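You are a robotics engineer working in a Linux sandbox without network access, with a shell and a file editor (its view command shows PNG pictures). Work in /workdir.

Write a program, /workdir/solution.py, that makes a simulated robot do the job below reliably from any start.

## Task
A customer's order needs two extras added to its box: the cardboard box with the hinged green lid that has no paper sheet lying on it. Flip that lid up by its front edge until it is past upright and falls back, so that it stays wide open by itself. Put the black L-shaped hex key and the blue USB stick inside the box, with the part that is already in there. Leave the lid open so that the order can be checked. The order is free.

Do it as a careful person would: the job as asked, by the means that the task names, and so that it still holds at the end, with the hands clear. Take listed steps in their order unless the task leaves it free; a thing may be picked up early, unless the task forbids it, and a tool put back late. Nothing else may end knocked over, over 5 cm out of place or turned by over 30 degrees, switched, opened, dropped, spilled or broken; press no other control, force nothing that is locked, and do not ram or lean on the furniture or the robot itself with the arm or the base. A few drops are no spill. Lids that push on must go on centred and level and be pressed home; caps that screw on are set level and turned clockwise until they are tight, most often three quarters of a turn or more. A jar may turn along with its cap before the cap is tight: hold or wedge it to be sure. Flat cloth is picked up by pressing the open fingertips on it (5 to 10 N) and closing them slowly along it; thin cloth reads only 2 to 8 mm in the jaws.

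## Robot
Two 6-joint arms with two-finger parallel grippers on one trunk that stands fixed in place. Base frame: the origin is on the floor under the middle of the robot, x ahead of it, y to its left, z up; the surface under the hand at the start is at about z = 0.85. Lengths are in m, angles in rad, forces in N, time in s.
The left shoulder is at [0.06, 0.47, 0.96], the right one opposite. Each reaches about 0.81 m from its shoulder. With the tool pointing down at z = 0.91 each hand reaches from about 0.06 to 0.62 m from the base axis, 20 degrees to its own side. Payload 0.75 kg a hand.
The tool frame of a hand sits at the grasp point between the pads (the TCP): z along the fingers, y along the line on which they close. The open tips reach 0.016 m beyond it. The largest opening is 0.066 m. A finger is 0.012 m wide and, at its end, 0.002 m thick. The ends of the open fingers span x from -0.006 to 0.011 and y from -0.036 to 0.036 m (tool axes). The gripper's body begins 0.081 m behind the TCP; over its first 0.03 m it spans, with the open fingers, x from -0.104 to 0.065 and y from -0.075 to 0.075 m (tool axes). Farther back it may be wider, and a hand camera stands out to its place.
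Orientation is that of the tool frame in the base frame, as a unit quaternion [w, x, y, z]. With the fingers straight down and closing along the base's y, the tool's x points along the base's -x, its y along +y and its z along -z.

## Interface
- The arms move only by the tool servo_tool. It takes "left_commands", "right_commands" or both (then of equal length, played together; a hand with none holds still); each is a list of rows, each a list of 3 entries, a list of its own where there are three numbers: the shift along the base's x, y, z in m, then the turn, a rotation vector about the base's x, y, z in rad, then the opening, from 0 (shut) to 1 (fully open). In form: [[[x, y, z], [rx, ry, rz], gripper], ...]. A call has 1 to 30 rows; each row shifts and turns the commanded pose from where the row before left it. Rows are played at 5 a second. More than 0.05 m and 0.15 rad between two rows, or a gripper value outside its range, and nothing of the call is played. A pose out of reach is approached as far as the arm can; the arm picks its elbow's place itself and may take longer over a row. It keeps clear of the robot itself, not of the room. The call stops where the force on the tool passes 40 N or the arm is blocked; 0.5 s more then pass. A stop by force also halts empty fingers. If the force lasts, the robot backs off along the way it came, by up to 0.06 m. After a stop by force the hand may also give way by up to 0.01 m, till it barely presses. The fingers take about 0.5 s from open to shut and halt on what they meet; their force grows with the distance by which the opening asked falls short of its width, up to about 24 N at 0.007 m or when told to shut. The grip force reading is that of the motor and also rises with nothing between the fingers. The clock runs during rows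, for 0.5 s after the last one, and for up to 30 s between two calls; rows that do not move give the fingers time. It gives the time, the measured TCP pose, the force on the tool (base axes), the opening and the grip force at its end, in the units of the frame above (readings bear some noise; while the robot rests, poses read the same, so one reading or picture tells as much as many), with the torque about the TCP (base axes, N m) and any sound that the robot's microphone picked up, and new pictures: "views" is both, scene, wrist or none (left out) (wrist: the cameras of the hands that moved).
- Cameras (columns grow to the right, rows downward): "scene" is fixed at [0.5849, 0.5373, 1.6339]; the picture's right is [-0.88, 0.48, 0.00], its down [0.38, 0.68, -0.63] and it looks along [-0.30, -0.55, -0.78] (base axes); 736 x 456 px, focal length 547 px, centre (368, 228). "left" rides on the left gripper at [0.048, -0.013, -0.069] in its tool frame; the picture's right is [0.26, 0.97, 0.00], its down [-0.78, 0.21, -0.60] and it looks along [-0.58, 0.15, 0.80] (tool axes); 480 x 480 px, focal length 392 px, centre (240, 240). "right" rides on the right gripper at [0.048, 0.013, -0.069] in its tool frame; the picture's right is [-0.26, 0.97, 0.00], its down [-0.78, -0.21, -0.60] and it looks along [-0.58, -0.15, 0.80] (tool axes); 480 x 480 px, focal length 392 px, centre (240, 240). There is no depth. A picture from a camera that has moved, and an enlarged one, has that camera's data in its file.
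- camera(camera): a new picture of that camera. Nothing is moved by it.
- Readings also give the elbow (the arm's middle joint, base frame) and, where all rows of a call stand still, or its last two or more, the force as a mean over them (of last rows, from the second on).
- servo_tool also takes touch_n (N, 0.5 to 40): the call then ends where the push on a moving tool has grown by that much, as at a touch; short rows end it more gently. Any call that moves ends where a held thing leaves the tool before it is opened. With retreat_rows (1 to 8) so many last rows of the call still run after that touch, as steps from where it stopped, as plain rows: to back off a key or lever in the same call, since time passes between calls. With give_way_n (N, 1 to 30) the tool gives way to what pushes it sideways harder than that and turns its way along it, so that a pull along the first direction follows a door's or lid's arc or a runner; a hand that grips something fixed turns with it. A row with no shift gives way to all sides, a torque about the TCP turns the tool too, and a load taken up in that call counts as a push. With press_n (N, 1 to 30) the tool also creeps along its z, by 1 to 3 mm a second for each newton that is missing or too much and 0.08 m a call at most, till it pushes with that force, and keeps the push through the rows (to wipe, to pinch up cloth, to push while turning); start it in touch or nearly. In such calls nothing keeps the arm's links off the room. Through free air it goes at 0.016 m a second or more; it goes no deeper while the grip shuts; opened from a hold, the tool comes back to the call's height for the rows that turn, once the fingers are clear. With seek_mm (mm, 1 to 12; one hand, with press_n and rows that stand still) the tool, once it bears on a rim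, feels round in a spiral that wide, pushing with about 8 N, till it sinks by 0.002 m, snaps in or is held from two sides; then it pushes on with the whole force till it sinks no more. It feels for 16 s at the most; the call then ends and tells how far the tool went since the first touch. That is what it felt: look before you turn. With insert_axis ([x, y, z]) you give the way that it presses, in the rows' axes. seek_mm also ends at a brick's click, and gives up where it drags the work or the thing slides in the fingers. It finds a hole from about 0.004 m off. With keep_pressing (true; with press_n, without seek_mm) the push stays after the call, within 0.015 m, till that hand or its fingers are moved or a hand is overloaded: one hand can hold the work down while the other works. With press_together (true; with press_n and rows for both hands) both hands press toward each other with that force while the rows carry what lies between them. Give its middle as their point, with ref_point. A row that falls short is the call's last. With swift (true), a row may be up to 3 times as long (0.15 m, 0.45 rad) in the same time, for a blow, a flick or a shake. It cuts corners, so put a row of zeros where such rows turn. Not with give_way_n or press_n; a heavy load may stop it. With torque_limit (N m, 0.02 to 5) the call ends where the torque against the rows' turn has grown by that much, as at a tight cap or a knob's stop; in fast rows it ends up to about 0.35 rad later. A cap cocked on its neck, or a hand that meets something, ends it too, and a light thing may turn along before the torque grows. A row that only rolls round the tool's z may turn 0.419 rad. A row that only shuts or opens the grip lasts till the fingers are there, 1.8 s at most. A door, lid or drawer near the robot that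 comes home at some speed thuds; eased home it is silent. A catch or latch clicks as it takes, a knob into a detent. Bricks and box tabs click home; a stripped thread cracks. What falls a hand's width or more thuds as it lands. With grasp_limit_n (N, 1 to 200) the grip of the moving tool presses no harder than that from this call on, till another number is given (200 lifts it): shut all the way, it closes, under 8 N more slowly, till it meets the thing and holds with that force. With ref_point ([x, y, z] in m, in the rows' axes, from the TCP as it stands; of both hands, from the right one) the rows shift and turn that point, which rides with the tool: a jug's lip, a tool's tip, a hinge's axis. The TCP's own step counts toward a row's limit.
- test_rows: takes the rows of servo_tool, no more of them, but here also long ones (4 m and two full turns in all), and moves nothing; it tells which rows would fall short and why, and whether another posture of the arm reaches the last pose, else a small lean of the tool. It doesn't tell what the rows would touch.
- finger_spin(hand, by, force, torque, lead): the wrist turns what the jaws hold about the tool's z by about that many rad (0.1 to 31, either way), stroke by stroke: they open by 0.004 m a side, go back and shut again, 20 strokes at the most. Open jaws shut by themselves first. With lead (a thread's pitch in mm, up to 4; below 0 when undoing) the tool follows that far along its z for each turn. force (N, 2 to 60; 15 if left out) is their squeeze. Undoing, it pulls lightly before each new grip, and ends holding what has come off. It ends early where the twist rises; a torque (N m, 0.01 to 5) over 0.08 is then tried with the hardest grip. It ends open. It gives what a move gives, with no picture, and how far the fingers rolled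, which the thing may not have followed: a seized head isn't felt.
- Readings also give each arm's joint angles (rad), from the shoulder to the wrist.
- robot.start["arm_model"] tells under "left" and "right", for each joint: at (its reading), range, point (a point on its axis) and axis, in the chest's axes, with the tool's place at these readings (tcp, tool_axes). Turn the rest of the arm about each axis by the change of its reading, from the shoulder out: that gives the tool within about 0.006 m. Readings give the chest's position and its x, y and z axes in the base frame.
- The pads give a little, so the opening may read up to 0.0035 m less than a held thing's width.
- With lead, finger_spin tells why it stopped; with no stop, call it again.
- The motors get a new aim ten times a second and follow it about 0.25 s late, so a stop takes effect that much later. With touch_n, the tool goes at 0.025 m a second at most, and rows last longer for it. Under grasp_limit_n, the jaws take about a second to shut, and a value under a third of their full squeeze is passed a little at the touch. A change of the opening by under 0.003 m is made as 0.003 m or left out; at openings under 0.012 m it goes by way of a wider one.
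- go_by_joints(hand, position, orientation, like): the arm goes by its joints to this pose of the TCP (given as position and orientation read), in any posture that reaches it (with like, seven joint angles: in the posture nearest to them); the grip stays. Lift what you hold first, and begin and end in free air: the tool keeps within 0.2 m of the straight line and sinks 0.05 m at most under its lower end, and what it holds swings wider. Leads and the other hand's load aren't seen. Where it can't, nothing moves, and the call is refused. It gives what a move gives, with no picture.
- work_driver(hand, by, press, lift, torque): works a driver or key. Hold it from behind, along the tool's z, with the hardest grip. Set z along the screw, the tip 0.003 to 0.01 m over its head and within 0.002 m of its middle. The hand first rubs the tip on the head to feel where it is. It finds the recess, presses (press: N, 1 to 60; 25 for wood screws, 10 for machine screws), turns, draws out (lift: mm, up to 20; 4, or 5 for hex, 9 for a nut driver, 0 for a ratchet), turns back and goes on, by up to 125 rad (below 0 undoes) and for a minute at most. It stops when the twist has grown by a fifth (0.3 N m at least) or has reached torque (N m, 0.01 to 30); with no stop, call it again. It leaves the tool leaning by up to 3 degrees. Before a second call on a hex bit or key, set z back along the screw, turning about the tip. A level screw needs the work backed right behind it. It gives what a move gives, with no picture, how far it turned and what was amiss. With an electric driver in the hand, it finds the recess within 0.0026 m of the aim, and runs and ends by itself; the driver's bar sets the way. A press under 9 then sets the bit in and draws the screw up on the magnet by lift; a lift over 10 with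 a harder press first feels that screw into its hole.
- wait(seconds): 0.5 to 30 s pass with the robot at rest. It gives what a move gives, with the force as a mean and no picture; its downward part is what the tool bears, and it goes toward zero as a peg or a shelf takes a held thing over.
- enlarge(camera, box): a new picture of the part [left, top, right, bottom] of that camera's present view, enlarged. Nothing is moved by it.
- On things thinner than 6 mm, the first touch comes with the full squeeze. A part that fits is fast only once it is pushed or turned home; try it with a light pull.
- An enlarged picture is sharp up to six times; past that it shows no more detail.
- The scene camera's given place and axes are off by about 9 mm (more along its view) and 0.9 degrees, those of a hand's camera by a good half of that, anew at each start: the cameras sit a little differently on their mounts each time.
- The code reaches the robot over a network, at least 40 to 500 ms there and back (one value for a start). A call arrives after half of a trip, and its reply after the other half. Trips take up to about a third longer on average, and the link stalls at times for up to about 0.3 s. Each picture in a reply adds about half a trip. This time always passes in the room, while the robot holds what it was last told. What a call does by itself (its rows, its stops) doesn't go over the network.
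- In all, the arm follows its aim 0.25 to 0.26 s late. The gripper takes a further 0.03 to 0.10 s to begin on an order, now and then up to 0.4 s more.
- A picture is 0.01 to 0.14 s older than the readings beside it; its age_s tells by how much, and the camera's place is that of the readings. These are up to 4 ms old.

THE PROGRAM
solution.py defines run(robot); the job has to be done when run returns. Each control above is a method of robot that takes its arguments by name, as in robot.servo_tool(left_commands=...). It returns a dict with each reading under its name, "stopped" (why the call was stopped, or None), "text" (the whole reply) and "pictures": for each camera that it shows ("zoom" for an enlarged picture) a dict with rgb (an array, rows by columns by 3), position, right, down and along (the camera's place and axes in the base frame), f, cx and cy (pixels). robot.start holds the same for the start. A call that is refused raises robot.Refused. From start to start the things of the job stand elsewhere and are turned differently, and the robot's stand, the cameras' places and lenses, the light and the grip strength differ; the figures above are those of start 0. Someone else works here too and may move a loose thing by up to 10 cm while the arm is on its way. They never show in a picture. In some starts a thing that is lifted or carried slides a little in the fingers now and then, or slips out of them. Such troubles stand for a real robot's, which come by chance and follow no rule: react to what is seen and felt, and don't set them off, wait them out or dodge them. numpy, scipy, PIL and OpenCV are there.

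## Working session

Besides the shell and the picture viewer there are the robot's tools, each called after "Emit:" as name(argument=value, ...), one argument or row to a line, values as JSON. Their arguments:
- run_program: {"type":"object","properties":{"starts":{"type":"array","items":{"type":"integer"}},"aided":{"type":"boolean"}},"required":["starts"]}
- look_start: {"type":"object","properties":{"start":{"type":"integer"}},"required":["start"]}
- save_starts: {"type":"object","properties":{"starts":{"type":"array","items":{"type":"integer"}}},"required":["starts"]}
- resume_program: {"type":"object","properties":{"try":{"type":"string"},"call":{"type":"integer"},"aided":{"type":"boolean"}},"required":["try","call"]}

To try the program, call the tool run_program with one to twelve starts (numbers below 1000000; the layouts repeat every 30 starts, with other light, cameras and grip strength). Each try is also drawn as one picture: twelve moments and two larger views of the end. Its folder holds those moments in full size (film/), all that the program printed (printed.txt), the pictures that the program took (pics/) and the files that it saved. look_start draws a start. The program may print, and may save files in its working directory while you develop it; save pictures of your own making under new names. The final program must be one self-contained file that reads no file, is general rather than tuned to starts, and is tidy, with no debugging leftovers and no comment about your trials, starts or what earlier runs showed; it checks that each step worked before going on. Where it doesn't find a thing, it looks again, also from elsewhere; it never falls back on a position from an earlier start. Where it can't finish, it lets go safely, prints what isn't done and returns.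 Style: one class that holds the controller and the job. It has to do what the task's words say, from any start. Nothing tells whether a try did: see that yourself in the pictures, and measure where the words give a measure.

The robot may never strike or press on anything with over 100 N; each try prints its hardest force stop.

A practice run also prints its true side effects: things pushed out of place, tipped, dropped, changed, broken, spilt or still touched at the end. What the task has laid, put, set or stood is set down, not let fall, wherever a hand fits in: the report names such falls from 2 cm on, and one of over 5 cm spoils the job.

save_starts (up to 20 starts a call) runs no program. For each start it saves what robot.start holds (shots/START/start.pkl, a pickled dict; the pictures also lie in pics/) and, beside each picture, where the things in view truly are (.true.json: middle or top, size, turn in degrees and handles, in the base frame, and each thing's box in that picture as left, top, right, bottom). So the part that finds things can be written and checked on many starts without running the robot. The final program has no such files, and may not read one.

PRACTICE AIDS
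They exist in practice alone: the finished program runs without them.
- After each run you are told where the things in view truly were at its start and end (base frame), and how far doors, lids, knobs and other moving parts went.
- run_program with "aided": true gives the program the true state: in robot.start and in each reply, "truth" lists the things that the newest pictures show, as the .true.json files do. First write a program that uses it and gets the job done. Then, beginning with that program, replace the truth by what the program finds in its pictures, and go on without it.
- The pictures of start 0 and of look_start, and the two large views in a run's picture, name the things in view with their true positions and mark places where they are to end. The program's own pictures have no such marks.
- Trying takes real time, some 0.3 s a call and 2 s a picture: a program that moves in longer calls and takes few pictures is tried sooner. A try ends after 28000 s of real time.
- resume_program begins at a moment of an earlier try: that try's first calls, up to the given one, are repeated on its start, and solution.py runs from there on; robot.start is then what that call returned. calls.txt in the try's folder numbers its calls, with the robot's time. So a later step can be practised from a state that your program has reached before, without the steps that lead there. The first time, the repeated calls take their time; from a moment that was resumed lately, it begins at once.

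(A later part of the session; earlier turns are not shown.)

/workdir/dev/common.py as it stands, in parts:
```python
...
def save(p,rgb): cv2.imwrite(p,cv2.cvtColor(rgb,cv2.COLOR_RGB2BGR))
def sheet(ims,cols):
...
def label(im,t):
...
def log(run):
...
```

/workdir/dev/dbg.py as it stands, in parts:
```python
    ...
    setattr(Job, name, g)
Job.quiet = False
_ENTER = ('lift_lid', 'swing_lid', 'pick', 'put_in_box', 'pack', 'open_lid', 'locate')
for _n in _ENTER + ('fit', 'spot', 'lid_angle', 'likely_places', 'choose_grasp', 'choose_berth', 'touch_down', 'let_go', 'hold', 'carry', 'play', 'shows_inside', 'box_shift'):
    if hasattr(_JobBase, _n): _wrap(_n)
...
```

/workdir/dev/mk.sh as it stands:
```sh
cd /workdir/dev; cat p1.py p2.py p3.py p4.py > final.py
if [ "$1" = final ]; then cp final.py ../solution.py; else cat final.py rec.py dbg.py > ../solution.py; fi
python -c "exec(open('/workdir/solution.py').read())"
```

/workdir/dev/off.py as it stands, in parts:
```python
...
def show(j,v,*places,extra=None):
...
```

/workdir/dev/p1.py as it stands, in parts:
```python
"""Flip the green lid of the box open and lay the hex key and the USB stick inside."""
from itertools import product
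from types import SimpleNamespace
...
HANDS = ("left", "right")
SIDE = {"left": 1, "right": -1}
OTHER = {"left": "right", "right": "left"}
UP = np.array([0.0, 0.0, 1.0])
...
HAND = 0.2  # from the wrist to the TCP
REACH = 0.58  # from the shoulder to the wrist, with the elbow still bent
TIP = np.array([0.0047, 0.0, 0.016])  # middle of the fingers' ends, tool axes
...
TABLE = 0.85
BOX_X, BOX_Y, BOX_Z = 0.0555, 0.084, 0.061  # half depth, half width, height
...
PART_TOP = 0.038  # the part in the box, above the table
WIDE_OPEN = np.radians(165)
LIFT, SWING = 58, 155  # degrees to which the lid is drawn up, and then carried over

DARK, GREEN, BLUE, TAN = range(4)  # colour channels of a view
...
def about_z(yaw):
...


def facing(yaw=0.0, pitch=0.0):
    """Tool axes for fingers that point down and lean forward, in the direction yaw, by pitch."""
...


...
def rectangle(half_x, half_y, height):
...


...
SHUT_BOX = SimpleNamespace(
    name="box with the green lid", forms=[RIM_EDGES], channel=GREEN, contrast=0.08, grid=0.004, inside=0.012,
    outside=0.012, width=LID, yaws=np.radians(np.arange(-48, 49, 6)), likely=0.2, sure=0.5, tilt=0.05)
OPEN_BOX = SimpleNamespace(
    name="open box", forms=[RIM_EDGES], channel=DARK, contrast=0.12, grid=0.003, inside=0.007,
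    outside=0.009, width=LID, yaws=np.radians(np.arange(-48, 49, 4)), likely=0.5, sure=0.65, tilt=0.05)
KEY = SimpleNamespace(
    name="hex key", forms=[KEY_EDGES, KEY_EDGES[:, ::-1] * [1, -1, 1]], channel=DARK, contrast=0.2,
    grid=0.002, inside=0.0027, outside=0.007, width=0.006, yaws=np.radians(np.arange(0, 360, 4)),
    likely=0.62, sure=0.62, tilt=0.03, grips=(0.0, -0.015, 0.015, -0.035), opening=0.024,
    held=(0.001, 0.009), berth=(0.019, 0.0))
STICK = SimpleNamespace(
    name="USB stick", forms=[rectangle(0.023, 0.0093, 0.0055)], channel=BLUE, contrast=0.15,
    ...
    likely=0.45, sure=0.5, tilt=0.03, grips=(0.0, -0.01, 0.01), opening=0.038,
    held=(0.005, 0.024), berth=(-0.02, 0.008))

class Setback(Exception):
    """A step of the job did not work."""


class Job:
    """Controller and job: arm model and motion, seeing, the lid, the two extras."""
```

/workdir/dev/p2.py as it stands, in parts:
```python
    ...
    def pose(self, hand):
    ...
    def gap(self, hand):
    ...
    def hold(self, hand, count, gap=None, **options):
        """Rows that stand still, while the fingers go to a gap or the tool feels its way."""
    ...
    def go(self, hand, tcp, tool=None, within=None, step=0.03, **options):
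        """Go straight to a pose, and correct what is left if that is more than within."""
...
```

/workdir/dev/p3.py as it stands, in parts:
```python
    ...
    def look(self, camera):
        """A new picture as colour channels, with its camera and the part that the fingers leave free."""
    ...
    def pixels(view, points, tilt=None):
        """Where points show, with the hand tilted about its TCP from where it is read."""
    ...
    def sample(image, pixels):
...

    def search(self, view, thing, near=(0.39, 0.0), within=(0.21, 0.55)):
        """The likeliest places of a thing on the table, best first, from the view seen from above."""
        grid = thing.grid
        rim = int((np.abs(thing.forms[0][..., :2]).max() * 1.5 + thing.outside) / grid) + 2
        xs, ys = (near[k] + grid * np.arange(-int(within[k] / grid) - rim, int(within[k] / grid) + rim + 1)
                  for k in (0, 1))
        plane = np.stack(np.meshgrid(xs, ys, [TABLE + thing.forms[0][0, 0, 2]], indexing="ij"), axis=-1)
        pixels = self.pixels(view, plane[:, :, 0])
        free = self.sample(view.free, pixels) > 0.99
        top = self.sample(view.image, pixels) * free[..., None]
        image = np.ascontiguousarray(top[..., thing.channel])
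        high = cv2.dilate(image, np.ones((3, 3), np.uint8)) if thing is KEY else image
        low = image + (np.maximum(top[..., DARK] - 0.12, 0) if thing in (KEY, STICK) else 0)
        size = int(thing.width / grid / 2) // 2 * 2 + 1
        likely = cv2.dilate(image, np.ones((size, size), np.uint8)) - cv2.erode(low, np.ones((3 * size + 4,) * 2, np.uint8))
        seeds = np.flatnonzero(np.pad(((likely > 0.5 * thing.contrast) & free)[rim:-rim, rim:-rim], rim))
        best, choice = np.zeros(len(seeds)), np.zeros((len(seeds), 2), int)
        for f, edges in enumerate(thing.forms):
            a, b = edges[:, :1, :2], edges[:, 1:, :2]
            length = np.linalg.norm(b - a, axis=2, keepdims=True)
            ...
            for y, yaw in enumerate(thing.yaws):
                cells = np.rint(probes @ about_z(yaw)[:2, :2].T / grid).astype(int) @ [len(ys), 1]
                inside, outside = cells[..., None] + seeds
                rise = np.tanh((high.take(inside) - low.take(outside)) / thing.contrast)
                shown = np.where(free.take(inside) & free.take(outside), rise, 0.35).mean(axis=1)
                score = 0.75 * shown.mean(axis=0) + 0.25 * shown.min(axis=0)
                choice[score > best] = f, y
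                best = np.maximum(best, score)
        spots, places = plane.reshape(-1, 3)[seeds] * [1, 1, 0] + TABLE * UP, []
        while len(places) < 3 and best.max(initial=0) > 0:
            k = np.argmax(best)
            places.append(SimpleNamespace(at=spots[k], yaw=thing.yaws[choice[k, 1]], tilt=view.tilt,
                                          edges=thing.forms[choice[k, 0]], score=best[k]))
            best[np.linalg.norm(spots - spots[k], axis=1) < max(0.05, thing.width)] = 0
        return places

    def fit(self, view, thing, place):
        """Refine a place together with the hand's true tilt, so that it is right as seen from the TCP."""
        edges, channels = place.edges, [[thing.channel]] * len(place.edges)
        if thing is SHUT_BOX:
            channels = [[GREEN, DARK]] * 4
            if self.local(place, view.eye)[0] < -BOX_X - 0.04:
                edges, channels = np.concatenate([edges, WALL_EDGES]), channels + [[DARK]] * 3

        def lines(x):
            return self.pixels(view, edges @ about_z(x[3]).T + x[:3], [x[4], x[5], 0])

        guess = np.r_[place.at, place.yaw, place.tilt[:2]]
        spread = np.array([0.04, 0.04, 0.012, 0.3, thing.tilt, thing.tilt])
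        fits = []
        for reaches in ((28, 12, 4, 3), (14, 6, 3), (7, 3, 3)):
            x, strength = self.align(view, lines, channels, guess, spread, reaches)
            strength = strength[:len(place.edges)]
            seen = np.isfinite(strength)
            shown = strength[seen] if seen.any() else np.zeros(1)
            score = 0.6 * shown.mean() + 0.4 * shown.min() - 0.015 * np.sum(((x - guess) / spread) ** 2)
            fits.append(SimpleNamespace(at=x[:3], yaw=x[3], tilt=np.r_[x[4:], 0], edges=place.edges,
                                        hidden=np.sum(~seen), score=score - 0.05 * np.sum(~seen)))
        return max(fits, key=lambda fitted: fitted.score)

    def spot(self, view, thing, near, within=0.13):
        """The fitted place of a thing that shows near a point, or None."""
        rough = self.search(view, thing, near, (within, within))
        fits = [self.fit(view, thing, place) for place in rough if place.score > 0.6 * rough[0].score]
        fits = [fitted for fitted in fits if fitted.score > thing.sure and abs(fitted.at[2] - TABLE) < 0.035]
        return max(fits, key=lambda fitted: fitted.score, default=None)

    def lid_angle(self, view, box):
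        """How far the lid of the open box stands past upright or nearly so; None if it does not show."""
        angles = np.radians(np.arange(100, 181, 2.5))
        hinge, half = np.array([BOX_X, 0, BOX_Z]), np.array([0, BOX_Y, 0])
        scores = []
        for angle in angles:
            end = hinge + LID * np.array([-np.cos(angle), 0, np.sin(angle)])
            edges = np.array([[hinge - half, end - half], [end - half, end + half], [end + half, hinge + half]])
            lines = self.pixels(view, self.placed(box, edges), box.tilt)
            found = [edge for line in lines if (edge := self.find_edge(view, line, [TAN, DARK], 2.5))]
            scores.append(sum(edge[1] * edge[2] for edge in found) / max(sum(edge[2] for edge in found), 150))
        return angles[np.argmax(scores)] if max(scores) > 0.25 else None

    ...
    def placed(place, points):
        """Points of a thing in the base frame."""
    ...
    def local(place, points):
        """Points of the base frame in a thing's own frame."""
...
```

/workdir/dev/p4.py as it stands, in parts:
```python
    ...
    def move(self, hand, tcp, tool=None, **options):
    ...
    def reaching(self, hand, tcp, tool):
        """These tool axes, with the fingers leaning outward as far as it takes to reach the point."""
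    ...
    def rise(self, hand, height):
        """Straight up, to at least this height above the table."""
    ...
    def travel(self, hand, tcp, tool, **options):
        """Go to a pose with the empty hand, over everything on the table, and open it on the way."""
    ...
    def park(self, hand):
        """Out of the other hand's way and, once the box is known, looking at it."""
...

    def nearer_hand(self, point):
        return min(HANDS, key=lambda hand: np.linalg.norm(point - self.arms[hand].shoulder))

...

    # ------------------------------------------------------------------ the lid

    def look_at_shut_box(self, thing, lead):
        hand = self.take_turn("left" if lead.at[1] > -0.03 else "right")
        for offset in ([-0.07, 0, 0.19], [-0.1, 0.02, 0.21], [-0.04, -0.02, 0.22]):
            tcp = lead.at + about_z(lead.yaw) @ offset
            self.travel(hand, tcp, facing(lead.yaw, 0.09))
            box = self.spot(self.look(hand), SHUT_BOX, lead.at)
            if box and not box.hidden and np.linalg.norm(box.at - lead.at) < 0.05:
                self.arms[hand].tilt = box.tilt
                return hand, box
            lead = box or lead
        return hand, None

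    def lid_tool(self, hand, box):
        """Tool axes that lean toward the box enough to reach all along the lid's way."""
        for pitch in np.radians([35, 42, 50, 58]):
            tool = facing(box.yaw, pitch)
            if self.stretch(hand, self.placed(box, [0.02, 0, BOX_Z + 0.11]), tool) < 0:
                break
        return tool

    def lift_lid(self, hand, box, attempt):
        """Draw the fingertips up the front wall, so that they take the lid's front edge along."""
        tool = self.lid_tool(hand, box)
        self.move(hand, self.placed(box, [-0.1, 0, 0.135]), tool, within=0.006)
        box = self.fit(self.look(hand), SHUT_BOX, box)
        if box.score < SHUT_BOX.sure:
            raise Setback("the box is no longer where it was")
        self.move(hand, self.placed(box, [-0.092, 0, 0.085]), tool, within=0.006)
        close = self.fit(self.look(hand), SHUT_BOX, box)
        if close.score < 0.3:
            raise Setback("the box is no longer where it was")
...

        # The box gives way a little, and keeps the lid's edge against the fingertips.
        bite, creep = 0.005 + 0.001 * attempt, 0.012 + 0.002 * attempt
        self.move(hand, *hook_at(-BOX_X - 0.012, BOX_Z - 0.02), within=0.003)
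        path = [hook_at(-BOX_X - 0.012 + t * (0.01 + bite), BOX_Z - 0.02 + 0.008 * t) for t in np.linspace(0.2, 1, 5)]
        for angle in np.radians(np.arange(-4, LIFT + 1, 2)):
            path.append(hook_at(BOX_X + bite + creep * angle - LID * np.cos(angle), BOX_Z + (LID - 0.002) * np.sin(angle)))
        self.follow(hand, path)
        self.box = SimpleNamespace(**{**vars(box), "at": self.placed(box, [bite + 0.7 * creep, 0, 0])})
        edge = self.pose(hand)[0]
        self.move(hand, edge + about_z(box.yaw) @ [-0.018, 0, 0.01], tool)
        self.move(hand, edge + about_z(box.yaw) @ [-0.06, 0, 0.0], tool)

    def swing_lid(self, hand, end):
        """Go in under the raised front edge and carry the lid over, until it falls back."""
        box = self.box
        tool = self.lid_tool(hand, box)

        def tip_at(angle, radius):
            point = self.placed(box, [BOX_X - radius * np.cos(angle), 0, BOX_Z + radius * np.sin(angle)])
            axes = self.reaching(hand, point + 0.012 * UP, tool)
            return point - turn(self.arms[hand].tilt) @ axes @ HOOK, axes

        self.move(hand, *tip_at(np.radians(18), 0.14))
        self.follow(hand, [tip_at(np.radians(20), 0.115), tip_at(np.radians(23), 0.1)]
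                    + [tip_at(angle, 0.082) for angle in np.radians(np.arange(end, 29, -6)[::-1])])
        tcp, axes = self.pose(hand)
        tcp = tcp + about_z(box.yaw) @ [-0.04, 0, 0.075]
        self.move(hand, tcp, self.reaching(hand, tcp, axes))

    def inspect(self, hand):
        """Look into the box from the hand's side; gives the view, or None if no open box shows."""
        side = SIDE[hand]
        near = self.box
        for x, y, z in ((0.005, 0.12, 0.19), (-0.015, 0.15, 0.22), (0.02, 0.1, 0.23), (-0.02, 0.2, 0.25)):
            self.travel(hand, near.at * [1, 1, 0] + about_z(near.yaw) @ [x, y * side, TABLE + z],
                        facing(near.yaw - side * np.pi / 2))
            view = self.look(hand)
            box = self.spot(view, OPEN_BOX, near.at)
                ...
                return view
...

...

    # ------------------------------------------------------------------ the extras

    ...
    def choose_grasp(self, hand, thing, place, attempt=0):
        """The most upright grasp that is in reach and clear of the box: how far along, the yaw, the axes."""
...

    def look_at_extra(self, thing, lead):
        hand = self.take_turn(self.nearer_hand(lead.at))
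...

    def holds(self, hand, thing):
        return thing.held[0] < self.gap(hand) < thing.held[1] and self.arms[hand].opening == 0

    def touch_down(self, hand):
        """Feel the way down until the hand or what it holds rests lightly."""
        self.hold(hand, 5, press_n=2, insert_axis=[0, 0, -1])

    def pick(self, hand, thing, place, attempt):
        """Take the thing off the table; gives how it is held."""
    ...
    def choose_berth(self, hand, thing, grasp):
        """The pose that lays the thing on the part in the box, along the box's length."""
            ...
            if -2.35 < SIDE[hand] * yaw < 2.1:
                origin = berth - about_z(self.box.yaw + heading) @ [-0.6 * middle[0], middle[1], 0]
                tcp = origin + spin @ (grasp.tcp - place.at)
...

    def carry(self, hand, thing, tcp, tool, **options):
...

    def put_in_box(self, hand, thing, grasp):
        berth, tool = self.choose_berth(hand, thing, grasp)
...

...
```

```bash
cd /workdir; cut -c1-260 runs/013_start0/dbg.txt | grep -v ' fit '
```

```text
[2 0s] > open_lid ()
[2 0s] > locate (box with the green lid, )
[5 5s] likely_places (view, box with the green lid) -> (<[374.  84. 850.] yaw 0 tilt [0. 0.] s 0.99 h ->)  
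[7 7s] spot (view, box with the green lid, [374.  84. 850.]) -> <[352.9  92.2 851.7] yaw -1 tilt [ 2.3 -0. ] s 0.87 h 0>  
[7 7s] locate  -> (left, <[352.9  92.2 851.7] yaw -1 tilt [ 2.3 -0. ] s 0.87 h 0>)   box[360. 100.] lid -0.0 hex[373. 324. 852.]t0 usb[463. -57. 854.]t0
[7 7s] > lift_lid (left, <[352.9  92.2 851.7] yaw -1 tilt [ 2.3 -0. ] s 0.87 h 0>, 0)
[16 22s] lift_lid  -> None   box[370.  99.] lid 62.4 hex[373. 324. 852.]t0 usb[463. -57. 854.]t0
[16 22s] > swing_lid (left, 155)
[19 30s] swing_lid  -> None   box[370.  99.] lid 161.9 hex[373. 324. 852.]t0 usb[463. -57. 854.]t0
[21 33s] spot (view, open box, [361.1  92.9 848.7]) -> <[366.1  94.4 847.1] yaw 1 tilt [3.9 0.3] s 0.91 h 0>  
[21 33s] lid_angle (view, <[366.1  94.4 847.1] yaw 1 tilt [3.9 0.3] s 0.91 h 0>) -> 2.793  
[21 33s] open_lid  -> None   box[370.  99.] lid 161.9 hex[373. 324. 852.]t0 usb[463. -57. 854.]t0
[21 33s] > pack (hex key)
[24 38s] likely_places (view, hex key) -> (<[386. 320. 850.] yaw 156 tilt [0. 0.] s 0.98 h ->, <[ 530. -176.  850.] yaw 260 tilt [0. 0.] s 0.75 h ->)  
[26 41s] spot (view, open box, [366.1  94.4 847.1]) -> <[365.8  93.5 846.4] yaw 1 tilt [3.9 0.4] s 0.93 h 0>  
[26 41s] > locate (hex key, )
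[28 43s] likely_places (view, hex key) -> (<[386. 320. 850.] yaw 156 tilt [0. 0.] s 0.98 h ->, <[ 530. -176.  850.] yaw 260 tilt [0. 0.] s 0.75 h ->)  
[28 43s] choose_grasp (left, hex key, <[386. 320. 850.] yaw 156 tilt [0. 0.] s 0.98 h ->) -> (0.000, -0.419, R[  0.  -0. -24.])  
[30 46s] spot (view, hex key, [386. 320. 850.]) -> <[366.9 339.4 852.2] yaw 160 tilt [3.7 1.3] s 0.92 h 0>  
[30 46s] locate  -> (left, <[366.9 339.4 852.2] yaw 160 tilt [3.7 1.3] s 0.92 h 0>)   box[370.  99.] lid 161.9 hex[373. 324. 852.]t0 usb[463. -57. 854.]t0
[30 46s] > pick (left, hex key, <[366.9 339.4 852.2] yaw 160 tilt [3.7 1.3] s 0.92 h 0>, 0)
[30 46s] choose_grasp (left, hex key, <[366.9 339.4 852.2] yaw 160 tilt [3.7 1.3] s 0.92 h 0>, 0) -> (0.000, -0.355, R[  0.   -0.  -20.4])  
[37 53s] hold (left, 5) -> True tcp [372.4 338.4 868.7] gap 24.5 F [ 1.9 -0.8  6.9] 
[37 53s] touch_down (left) -> None tcp [372.4 338.4 868.7] gap 24.5 F [ 1.9 -0.8  6.9] 
[38 55s] hold (left, 4) -> True tcp [372.2 338.5 868.2] gap 4.9 F [0.3 0.2 9.7] 
[38 55s] pick  -> ns tcp [372.2 338.5 868.2] gap 4.9 F [0.3 0.2 9.7]  box[370.  99.] lid 161.9 hex[373. 325. 852.]t0 usb[463. -57. 854.]t0
[38 55s] > put_in_box (left, hex key, ns)
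[38 55s] choose_berth (left, hex key, ns) -> ([401.   83.9 898.6], R[ -1.6   3.3 -90.1])  
[39 56s] carry (left, hex key, [372.2 338.5 888.2], R[ -3.7  -0.4 -20.4]) -> None tcp [372.1 339.1 886.6] gap 4.9 F [  0.9  -0.4 -10.7] 
[40 57s] carry (left, hex key, [372.2 338.5 943.6], R[ -3.7  -0.4 -20.4]) -> None tcp [374.  338.5 941.7] gap 4.9 F [ 1.1  0.7 -9.2] 
[41 60s] carry (left, hex key, [364.4 227.5 943.6], R[ -1.6   3.3 -90.1]) -> None tcp [363.2 229.3 946.6] gap 4.9 F [-12.    9.8  -4.2] 
[42 62s] carry (left, hex key, [401.   83.9 941.6], R[ -1.6   3.3 -90.1]) -> None tcp [398.4  84.  937.5] gap 4.9 F [-15.1  16.5  -3.2] 
[43 63s] carry (left, hex key, [401.   83.9 906.6], R[ -1.6   3.3 -90.1]) -> None tcp [400.3  82.  907.9] gap 4.9 F [ 2.  -2.1  6. ] 
[44 64s] hold (left, 5) -> True tcp [400.9  81.5 905.7] gap 4.9 F [ 2.8 -3.5  7.6] 
[44 64s] touch_down (left) -> None tcp [400.9  81.5 905.7] gap 4.9 F [ 2.8 -3.5  7.6] 
[45 66s] hold (left, 3) -> True tcp [400.   81.  905.2] gap 18.5 F [-5.6  5.   4. ] 
[47 68s] let_go (left) -> None tcp [399.9  81.7 988.1] gap 18.9 F [-0.2  1.1 -7.9] 
[47 68s] put_in_box  -> None   box[373.  99.] lid 162.1 hex[390.  80. 890.]t0 usb[463. -57. 854.]t0
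[49 70s] spot (view, open box, [365.8  93.5 846.4]) -> <[368.6  94.7 846.2] yaw 0 tilt [4.  0.2] s 0.92 h 0>  
[49 70s] pack  -> None   box[373.  99.] lid 162.1 hex[390.  80. 890.]t0 usb[463. -57. 854.]t0
[49 70s] > pack (USB stick)
[51 72s] likely_places (view, USB stick) -> (<[469.5 -70.5 850. ] yaw 168 tilt [0. 0.] s 0.86 h ->)  
[53 74s] spot (view, open box, [368.6  94.7 846.2]) -> <[376.3  95.4 845.5] yaw -1 tilt [-2.8 -3.9] s 0.90 h 0>  
[53 74s] > locate (USB stick, )
[55 76s] likely_places (view, USB stick) -> (<[469.5 -70.5 850. ] yaw 168 tilt [0. 0.] s 0.86 h ->)  
[55 76s] choose_grasp (right, USB stick, <[469.5 -70.5 850. ] yaw 168 tilt [0. 0.] s 0.86 h ->) -> (0.000, -0.209, R[ -1.7  -7.8 -12. ])  
[57 80s] spot (view, USB stick, [469.5 -70.5 850. ]) -> <[455.5 -61.6 845.5] yaw 166 tilt [-2.6 -3.1] s 0.75 h 0>  
[57 80s] locate  -> (right, <[455.5 -61.6 845.5] yaw 166 tilt [-2.6 -3.1] s 0.75 h 0>)   box[373.  99.] lid 162.1 hex[390.  80. 890.]t0 usb[463. -57. 854.]t0
[57 80s] > pick (right, USB stick, <[455.5 -61.6 845.5] yaw 166 tilt [-2.6 -3.1] s 0.75 h 0>, 0)
[57 80s] choose_grasp (right, USB stick, <[455.5 -61.6 845.5] yaw 166 tilt [-2.6 -3.1] s 0.75 h 0>, 0) -> (0.000, -0.248, R[ -2.   -7.8 -14.2])  
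[63 87s] hold (right, 5) -> True tcp [456.6 -62.  867.5] gap 37.8 F [3.5 5.  5.8] 
[63 87s] touch_down (right) -> None tcp [456.6 -62.  867.5] gap 37.8 F [3.5 5.  5.8] 
[64 88s] hold (right, 4) -> True tcp [457.2 -62.6 867.5] gap 16.9 F [-5.5 -5.3  0.7] 
[64 88s] pick  -> ns tcp [457.2 -62.6 867.5] gap 16.9 F [-5.5 -5.3  0.7]  box[373.  99.] lid 162.1 hex[390.  80. 890.]t0 usb[463. -59. 855.]t0
[64 88s] > put_in_box (right, USB stick, ns)
[64 88s] choose_berth (right, USB stick, ns) -> ([354.5  85.  915.3], R[21.3 -7.6 90.4])  
[65 90s] carry (right, USB stick, [457.2 -62.6 887.5], R[  0.8  -3.9 -14.4]) -> None tcp [456.6 -63.4 880.6] gap 16.9 F [-0.9 -0.4 -9.1] 
[66 91s] carry (right, USB stick, [457.2 -62.6 948.1], R[  0.8  -3.9 -14.4]) -> None tcp [459.7 -60.8 951.8] gap 16.9 F [-0.2 -0.5 -8.2] 
[67 94s] carry (right, USB stick, [374.5 -38.6 958.3], R[21.3 -7.6 90.4]) -> None tcp [373.4 -38.2 960.9] gap 16.9 F [12.5 16.3  1.5] 
[68 96s] carry (right, USB stick, [354.5  85.  958.3], R[21.3 -7.6 90.4]) -> None tcp [351.5  84.9 959.8] gap 16.9 F [-11.4 -22.2  -4.7] 
[70 98s] carry (right, USB stick, [354.5  85.  923.3], R[21.3 -7.6 90.4]) -> None tcp [356.2  84.8 922. ] gap 16.9 F [10.2 18.6  3.8] 
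[71 100s] hold (right, 5) -> True tcp [356.3  83.9 911.7] gap 16.9 F [ 9.9 19.   3.6] 
[71 100s] touch_down (right) -> None tcp [356.3  83.9 911.7] gap 16.9 F [ 9.9 19.   3.6] 
[72 101s] hold (right, 3) -> True tcp [356.3  83.8 911.9] gap 31.0 F [-3.9 -6.1 -3.6] 
[74 104s] let_go (right) -> None tcp [358.6  84.6 981.7] gap 31.0 F [15.7 26.9  5.1] 
[74 104s] put_in_box  -> None   box[373.  99.] lid 162.1 hex[390.  80. 890.]t0 usb[354. 101. 892.]t0
[76 105s] spot (view, open box, [376.3  95.4 845.5]) -> <[376.7  94.4 846. ] yaw -1 tilt [-2.6 -4.3] s 0.94 h 0>  
[76 105s] pack  -> None   box[373.  99.] lid 162.1 hex[390.  80. 890.]t0 usb[354. 101. 892.]t0
```

View /workdir/runs/013_start0/film.png

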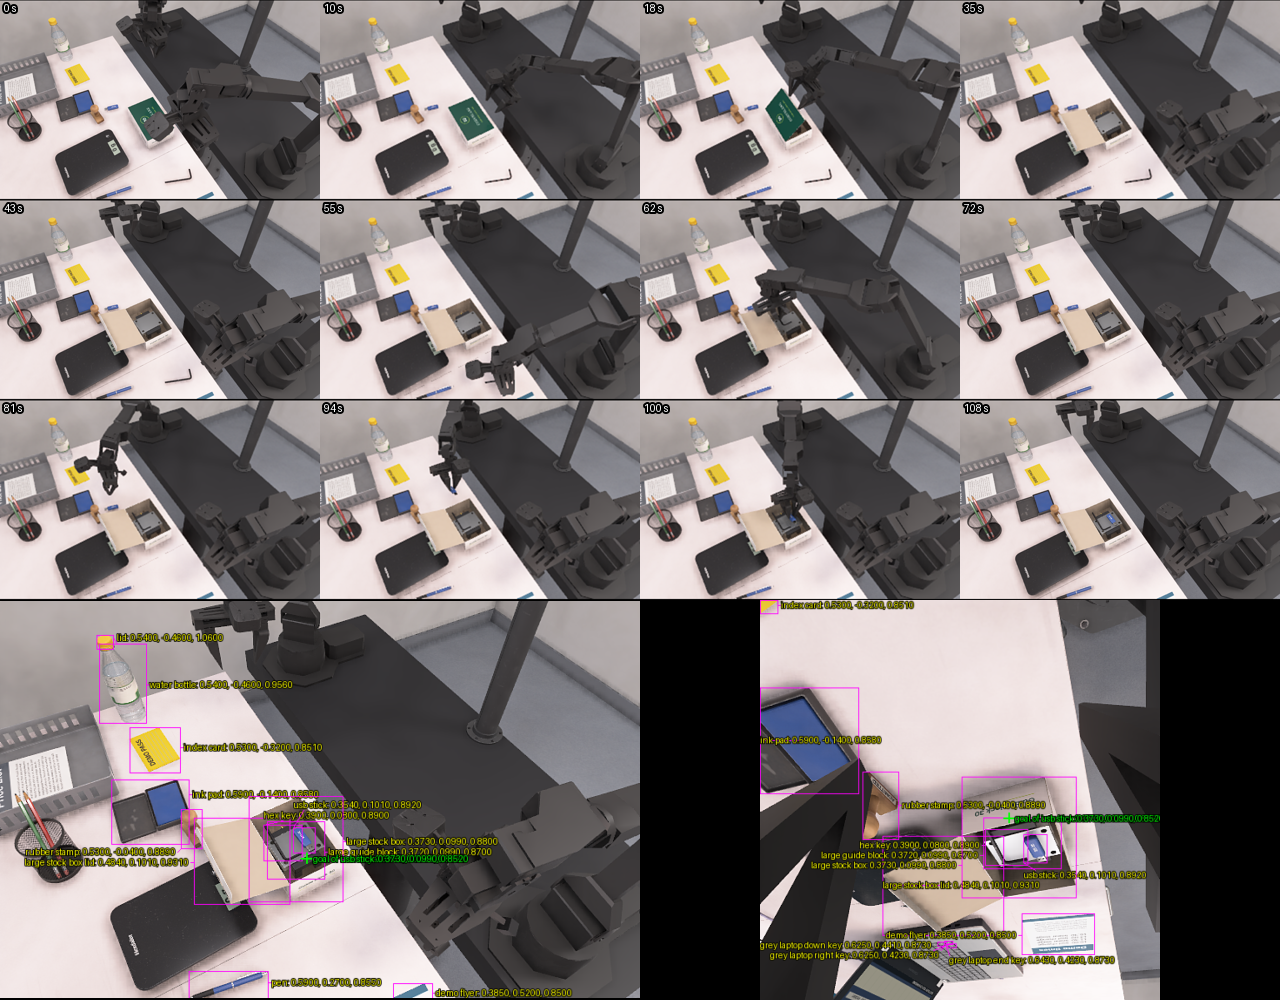

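```bash
cd /workdir/dev; cat > a.py <<'E'
from common import *
L=log('013_start0'); ims=[]
for k,(n,a,r,t) in enumerate(L):
    if k in(37,71): print(k,r['text'][:330],[x for x in r if not x.startswith(('left','right'))])
    if k in(21,30,34,49,57,61,76) or (n=='camera' and 31<k<36 or 58<k<62 and n=='camera'):
        for h,p in r['pictures'].items(): ims.append(label(p['rgb'],k))
save('/workdir/v/a.png',sheet(ims,4))
E
python a.py
```

```text
37 clock: 53.4
left_position: [0.3724, 0.3384, 0.8687]
left_orientation: [0.009, 0.181, 0.983, -0.031]
left_ft_force: [1.9, -0.8, 6.9]
left_mean force: [1.4, -1.59, 7.42]
left_wrist_torque: [0.17, 0.39, -0.05]
left_finger_gap: 0.0245
left_grip_force: 0.1
left_joint angles: [0.365, 0.12, 0.0, 2.107, 0.075, 0.887, -0.047]
left_elbow: ['stopped', 'text', 'clock', 'chest position', 'chest axes', 'truth', 'pictures']
71 clock: 99.9
left_position: [0.3132, 0.4068, 1.0874]
left_orientation: [0.08, 0.643, 0.759, -0.065]
left_ft_force: [5.1, -0.6, 1.7]
left_mean force: [5.64, -0.75, 1.64]
left_wrist_torque: [0.05, 0.06, 0.01]
left_finger_gap: 0.0661
left_grip_force: 0.0
left_joint angles: [0.094, -0.368, 0.0, 1.866, 0.197, 1.587, -1.302]
left_elbow ['stopped', 'text', 'clock', 'chest position', 'chest axes', 'truth', 'pictures']
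```

View /workdir/v/a.png

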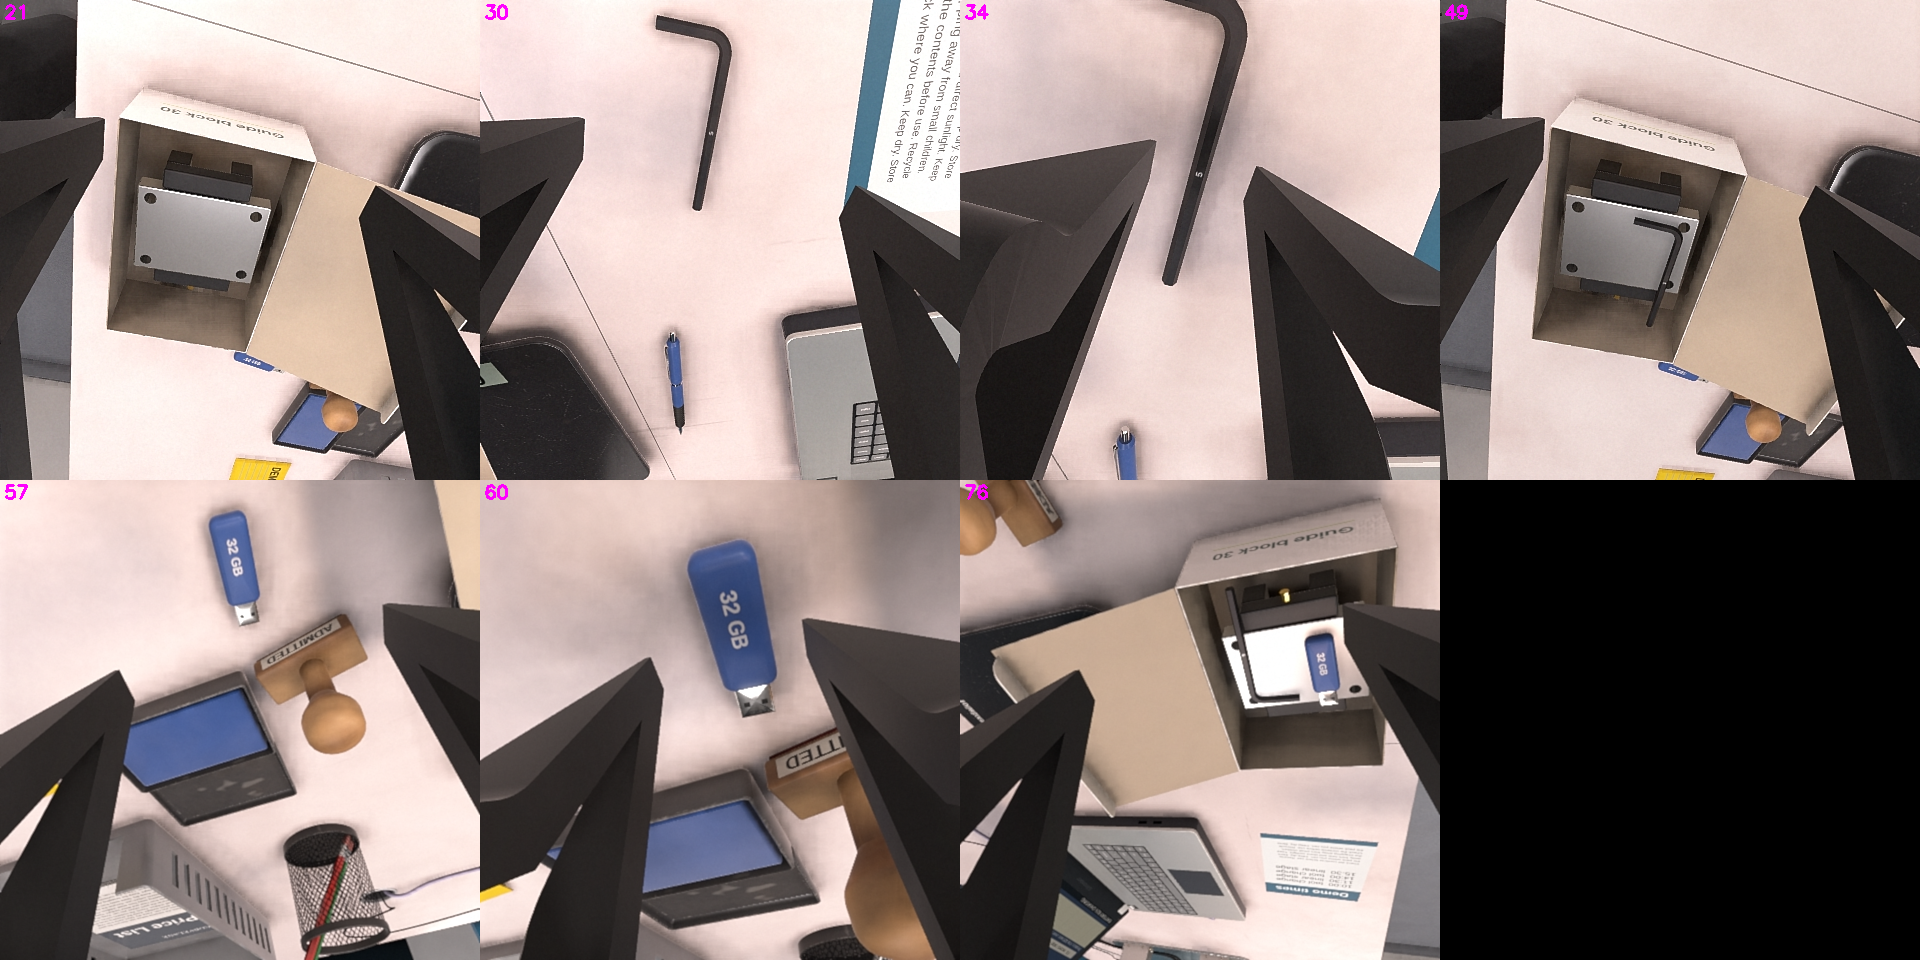

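```bash
cd /workdir/dev; python - <<'E'
s=open('p4.py').read()
a=s.index('    def nearer_hand('); b=s.index('    # ------------------------------------------------------------------ the lid')
s=s[:a]+'''    def nearer_hand(self, point, hand=None):
        """The hand that has the shorter way to a point; a hand that is at work stays, if it can."""
        return min(HANDS, key=lambda one: np.linalg.norm(point - self.arms[one].shoulder) - 0.06 * (one == hand))

    def leads(self, thing):
        """Rough places of a thing: where it was last, then from the scene camera, then from the hands."""
        if thing.name in self.last_seen:
            yield self.last_seen[thing.name]
        for camera in ("scene",) + HANDS:
            for hand in HANDS:
                self.park(hand)
            yield from self.likely_places(self.look(camera), thing)
        for x, y, yaw in SURVEY:
            for hand in HANDS:
                self.park(OTHER[hand])
                self.travel(hand, np.array([x, y * SIDE[hand], TABLE + 0.25]), facing(yaw * SIDE[hand]))
                yield from self.likely_places(self.look(hand), thing)

    def likely_places(self, view, thing):
        return [place for place in self.search(view, thing)[:2] if place.score > thing.likely]

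    def locate(self, thing, close_look):
        """Follow the leads until a close look, which tells its hand and the view as well, shows the thing."""
        tried = []
        for lead in self.leads(thing):
            if sum(np.linalg.norm(lead.at - point) < 0.04 for point in tried) < 2:
                tried.append(lead.at)
                place = close_look(lead)
                if place:
                    self.last_seen[thing.name] = place
                    return place
        raise NotFound(f"the {thing.name} was not found")

'''+s[b:]
a=s.index('    def look_at_shut_box('); b=s.index('    def lid_tool(')
s=s[:a]+'''    def lid_hand(self, box):
        hand = "left" if box.at[1] > -0.03 else "right"
        self.park(OTHER[hand])
        return hand

    def look_at_shut_box(self, lead):
        hand = self.lid_hand(lead)
        for offset in ([-0.07, 0, 0.19], [-0.1, 0.02, 0.21], [-0.04, -0.02, 0.22]):
            self.travel(hand, self.placed(lead, offset), facing(lead.yaw, 0.09))
            box = self.spot(self.look(hand), SHUT_BOX, lead.at)
            if box and not box.hidden and np.linalg.norm(box.at - lead.at) < 0.05:
                self.arms[hand].tilt = box.tilt
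                return box
            lead = box or lead
        return None

'''+s[b:]
s=s.replace('''    def lift_lid(self, hand, box, attempt):
        """Draw the fingertips up the front wall, so that they take the lid's front edge along."""
''','''    def lift_lid(self, box, attempt):
        """Draw the fingertips up the front wall, so that they take the lid's front edge along."""
        hand = box.view.hand
''')
s=s.replace('''        self.box = SimpleNamespace(**{**vars(box), "at": self.placed(box, [bite + 0.7 * creep, 0, 0])})
''','''        box.at = self.placed(box, [bite + 0.7 * creep, 0, 0])
        self.box = self.last_seen[OPEN_BOX.name] = self.last_seen[SHUT_BOX.name] = box
''')
s=s.replace('''    def swing_lid(self, hand, end):
        """Go in under the raised front edge and carry the lid over, until it falls back."""
        box = self.box
''','''    def swing_lid(self, end):
        """Go in under the raised front edge and carry the lid over, until it lies back."""
        box, hand = self.box, self.box.view.hand
''')
s=s.replace('''        self.move(hand, *tip_at(np.radians(18), 0.14))
''','''        if self.local(box, self.pose(hand)[0])[0] > -0.03 or abs(self.local(box, self.pose(hand)[0])[1]) > 0.03:
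            self.travel(hand, self.placed(box, [-0.12, 0, 0.19]), tool)
        self.move(hand, *tip_at(np.radians(18), 0.14))
''')
a=s.index('    def inspect('); b=s.index('    # ------------------------------------------------------------------ the extras')
s=s[:a]+'''    def look_into_box(self, hand, lead):
        """Look at the box from the hand's side; the place that this gives tells the lid's angle too."""
        self.park(OTHER[hand])
        side, found = SIDE[hand], None
        for x, y, z in ((0.005, 0.12, 0.19), (-0.015, 0.15, 0.22), (0.025, 0.11, 0.23), (-0.02, 0.2, 0.25)):
            self.rise(hand, 0.19)
            self.travel(hand, lead.at * [1, 1, 0] + about_z(lead.yaw) @ [x, y * side, TABLE + z],
                        facing(lead.yaw - side * np.pi / 2))
            box = self.spot(self.look(hand), OPEN_BOX, lead.at)
            if box and not box.hidden and np.linalg.norm((box.at - lead.at)[:2]) < 0.045:
                found, self.arms[hand].tilt = box, box.tilt
                box.lid = self.lid_angle(box)
                if box.lid is not None:
                    break
            lead = box or lead
        return found

    def open_box(self, hand):
        """See with this hand that the lid lies wide open, after opening it if it does not."""
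        why, shut, end = "the lid did not stay open", self.box is None, SWING
        for attempt in range(8):
            try:
                if self.box is not None and not shut:
                    self.box = self.locate(OPEN_BOX, partial(self.look_into_box, hand))
                    if (self.box.lid or 0) >= WIDE_OPEN:
                        return
                    shut = self.box.lid == 0
                    if not shut:
                        self.box = self.locate(OPEN_BOX, partial(self.look_into_box, self.lid_hand(self.box)))
                        end = min(end + 3, 164)
                if shut:
                    self.lift_lid(self.locate(SHUT_BOX, self.look_at_shut_box), attempt)
                    shut = False
                self.swing_lid(end)
            except NotFound as setback:
                why = str(setback)
                if self.box is None:
                    break
                if not shut:
                    self.swing_lid(end)
                shut = not shut
            except Setback as setback:
                why = str(setback)
        raise Unfinished(why)

'''+s[b:]
a=s.index('    def look_at_extra('); b=s.index('    def holds(')
s=s[:a]+'''    def look_at_extra(self, thing, hand, lead):
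        hand = self.nearer_hand(lead.at, hand)
        self.park(OTHER[hand])
        place = None
        for height, back in ((0.135, 0.035), (0.2, 0.05), (0.135, 0.035)):
            yaw = self.choose_grasp(hand, thing, lead)[1]
            self.travel(hand, lead.at * [1, 1, 0] + about_z(yaw) @ [-back, 0, TABLE + height], facing(yaw))
            found = self.spot(self.look(hand), thing, lead.at)
            if found and not found.hidden and height < 0.15 and np.linalg.norm((found.at - lead.at)[:2]) < 0.04:
                return found
            if not found and not place and height > 0.15:
                break
            lead, place = found or lead, found or place
        return place

'''+s[b:]
s=s.replace("self.hold(hand, 5, press_n=2","self.hold(hand, 6, press_n=2")
s=s.replace("about_z(self.box.yaw + heading) @ [-0.6 * middle[0], middle[1], 0]","about_z(self.box.yaw + heading) @ [-0.5 * middle[0], middle[1], 0]")
a=s.index('    def put_in_box(')
s=s[:a]+'''    def watch_box(self, hand):
        """The box as the other hand sees it from where it waits, or None."""
        return self.spot(self.look(OTHER[hand]), OPEN_BOX, self.box.at, 0.15)

    def put_in_box(self, hand, thing, grasp, watched):
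        """Carry the thing low over the side wall and lay it down; watched is the box as it stood before."""
        berth, tool = self.choose_berth(hand, thing, grasp)
        above = (BOX_Z - PART_TOP + 0.018) * UP
        start = self.local(self.box, grasp.tcp)
        height = berth[2] + above[2] + 0.045 * (start[0] > BOX_X and abs(start[1]) < BOX_Y + 0.03)
        beside = self.placed(self.box, [0, np.sign(start[1]) * (BOX_Y + 0.06), 0])
        self.carry(hand, thing, np.r_[grasp.tcp[:2], height], grasp.tool, step=0.015)
        self.carry(hand, thing, np.r_[beside[:2], height + 0.003], tool)
        self.carry(hand, thing, np.r_[berth[:2], height], tool)
        now = watched and self.watch_box(hand)
        if now and np.linalg.norm((now.at - watched.at)[:2]) > 0.02:
            self.box.at, self.box.yaw = self.box.at + (now.at - watched.at) * [1, 1, 0], self.box.yaw + now.yaw - watched.yaw
            berth, tool = self.choose_berth(hand, thing, grasp)
            self.carry(hand, thing, np.r_[self.pose(hand)[0][:2], height + 0.045], tool)
            self.carry(hand, thing, np.r_[berth[:2], height + 0.045], tool)
        self.carry(hand, thing, berth + above, tool, within=0.005)
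        self.carry(hand, thing, berth + 0.011 * UP, tool, within=0.005, step=0.012)
        self.touch_down(hand)
        if not -0.024 < self.pose(hand)[0][2] - berth[2] < 0.016:
            raise Setback(f"the {thing.name} did not come to rest on the part in the box")
        self.let_go(hand)

    def put_back(self, hand, grasp):
        """Lay a thing that is still held where it was taken."""
        self.rise(hand, 0.135)
        for height in (0.12, 0.012):
            tcp = grasp.tcp + height * UP
            self.go(hand, tcp, self.reaching(hand, tcp, grasp.tool), step=0.02)
        self.touch_down(hand)

    def let_go(self, hand):
        self.hold(hand, 3, gap=self.gap(hand) + 0.011)
        tcp, tool = self.pose(hand)
        self.go(hand, tcp + 0.03 * UP, self.reaching(hand, tcp + 0.03 * UP, tool), step=0.01)
        self.rise(hand, 0.135)

    def fetch(self, thing, place, attempt, watched):
        """One try at taking the thing to the box. It ends with the hand empty and raised."""
        hand, grasp = place.view.hand, None
        try:
            grasp = self.pick(hand, thing, place, attempt)
            self.put_in_box(hand, thing, grasp, watched)
        except Setback:
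            if grasp and self.holds(hand, thing):
                self.put_back(hand, grasp)
            elif grasp:
                place.at = np.r_[self.pose(hand)[0][:2], TABLE]
            self.let_go(hand)
            raise

    def shows_inside(self, thing):
        """Whether the latest look into the box shows the thing in it."""
        view = SimpleNamespace(**{**vars(self.box.view), "tilt": self.box.tilt})
        if thing is KEY:
            places = self.search(view, KEY_ARM, self.box.at, (0.037, 0.016), self.box.at[2] + PART_TOP)
            return bool(places) and places[0].score > KEY_ARM.likely
        opening = np.meshgrid(np.arange(-BOX_X, BOX_X, 0.002), np.arange(-BOX_Y, BOX_Y, 0.002), [BOX_Z])
        blue = self.sample(view.image, self.pixels(view, self.placed(self.box, np.stack(opening, axis=-1)[:, :, 0])))
        return np.sum(blue[..., BLUE] > 0.2) * 0.002 ** 2 > 1.2e-4

    def pack(self, thing):
        """Put the thing into the box, and see it there."""
        why, tried = f"the {thing.name} does not show in the box", False
        lead = next(self.leads(thing), self.box)
        self.last_seen.update({} if lead is self.box else {thing.name: lead})
        hand = self.nearer_hand(lead.at)
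        for attempt in range(8):
            self.open_box(hand)
            if tried and self.shows_inside(thing):
                return
            try:
                watched = self.watch_box(hand)
                place = self.locate(thing, partial(self.look_at_extra, thing, hand))
                if place.view.hand == hand:
                    tried = True
                    self.fetch(thing, place, attempt, watched)
                hand = place.view.hand
            except NotFound as setback:
                raise Unfinished(f"{setback} on the table and does not show in the box") from None
            except Setback as setback:
                why = str(setback)
        raise Unfinished(why)

    # ------------------------------------------------------------------ the job

    def steps(self):
        """The steps of the job, each with what it stands for."""
        yield "opening the lid", partial(self.open_box, "left")
        for thing in (KEY, STICK):
            if self.box is not None and getattr(self.box, "lid", None):
                yield f"putting the {thing.name} into the box", partial(self.pack, thing)
            else:
                print(f"Not done: putting the {thing.name} into the box, which is not open.")
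        for hand in HANDS:
            yield f"taking the {hand} hand away", partial(self.park, hand)

    def run(self):
        for hand in HANDS:
            self.look(hand)
        for name, step in self.steps():
            try:
                step()
            except (Setback, Unfinished, self.robot.Refused) as trouble:
                print(f"Not done: {name}: {trouble}.")


def run(robot):
    Job(robot).run()
'''
open('p4.py','w').write(s)

s=open('p3.py').read()
s=s.replace("def search(self, view, thing, near=(0.39, 0.0), within=(0.21, 0.55)):","def search(self, view, thing, near=(0.39, 0.0), within=(0.21, 0.55), level=TABLE):")
s=s.replace("[TABLE + thing.forms[0][0, 0, 2]]","[level + thing.forms[0][0, 0, 2]]").replace("+ TABLE * UP, []","+ level * UP, []")
s=s.replace("if thing is KEY else image","if thing in (KEY, KEY_ARM) else image")
s=s.replace("while len(places) < 3","while len(places) < 4").replace("< max(0.05, thing.width)] = 0","< 0.05] = 0")
s=s.replace("hidden=np.sum(~seen), score=score - 0.05 * np.sum(~seen)))","view=view, hidden=np.sum(~seen), score=score - 0.05 * np.sum(~seen)))")
s=s.replace("if place.score > 0.6 * rough[0].score]","if place.score > 0.6 * max(rough[0].score, thing.likely)]")
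s=s.replace('''    def lid_angle(self, view, box):
        """How far the lid of the open box stands past upright or nearly so; None if it does not show."""
        angles = np.radians(np.arange(100, 181, 2.5))
''','''    def lid_angle(self, box):
        """The lid's angle in degrees, from the view that the box was fitted in; None if it does not show."""
        view = box.view
        top = self.placed(box, list(product(np.linspace(-0.045, 0.045, 7), np.linspace(-0.07, 0.07, 9), [BOX_Z])))
        if np.mean(self.sample(view.image, self.pixels(view, top[None], box.tilt))[..., GREEN] > 0.1) > 0.3:
            return 0
        angles = np.arange(100, 181, 2.5)
''').replace("for angle in angles:\n            end = hinge","for angle in np.radians(angles):\n            end = hinge")
open('p3.py','w').write(s)

s=open('p1.py').read()
s=s.replace('from itertools import product','from functools import partial\nfrom itertools import product')
s=s.replace('''WIDE_OPEN = np.radians(165)
LIFT, SWING = 58, 155  # degrees to which the lid is drawn up, and then carried over
''','''LIFT, SWING, WIDE_OPEN = 58, 156, 150  # degrees: the lid is drawn up, is carried over, counts as open
SURVEY = ((0.22, 0.14, 0.0), (0.22, 0.32, 0.0), (0.4, 0.24, -1.2), (0.3, 0.2, 1.0), (0.2, 0.05, -0.4))  # x, y, yaw
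''').replace("REACH = 0.58 ","REACH = 0.572 ").replace("berth=(0.019, 0.0)","berth=(0.014, 0.0)").replace("berth=(-0.02, 0.008)","berth=(-0.024, 0.012)")
s=s.replace('STICK = Simple','''KEY_ARM = SimpleNamespace(
    name="key's long arm", forms=[rectangle(0.03, 0.0027, 0.0025)[::2]], channel=DARK, contrast=0.15,
    grid=0.001, inside=0.0027, outside=0.004, width=0.006, yaws=np.radians(np.arange(0, 180, 4)), likely=0.6)
STICK = Simple''')
s=s.replace('''    """A step of the job did not work."""
''','''    """Something did not work, and may be tried again."""


class NotFound(Setback):
    """A thing shows in none of the views."""


class Unfinished(Exception):
    """A step of the job has been given up."""
''')
open('p1.py','w').write(s)
s=open('dbg.py').read()
s=s.replace("'open_lid', 'locate')","'open_box', 'locate', 'put_back')").replace("'box_shift'","'watch_box'").replace("Job.quiet = False","Job.quiet = False")
open('dbg.py','w').write(s)
E
bash mk.sh; cat > show.sh <<'E'
# compact digest of a run
for d in "$@"; do echo "== $d $(cat /workdir/runs/$d/printed.txt 2>/dev/null | tr '\n' ' ' | cut -c1-400)"; grep -E '\] (!|STOP|lift_lid|swing_lid|lid_angle|put_in_box|shows_inside|put_back|watch_box)' /workdir/runs/$d/dbg.txt | sed -E 's/\(<.*>\) ->/->/; s/ +/ /g; s/\.  ?/. /g' | cut -c1-170; done
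E
```

```text
(no output)
```

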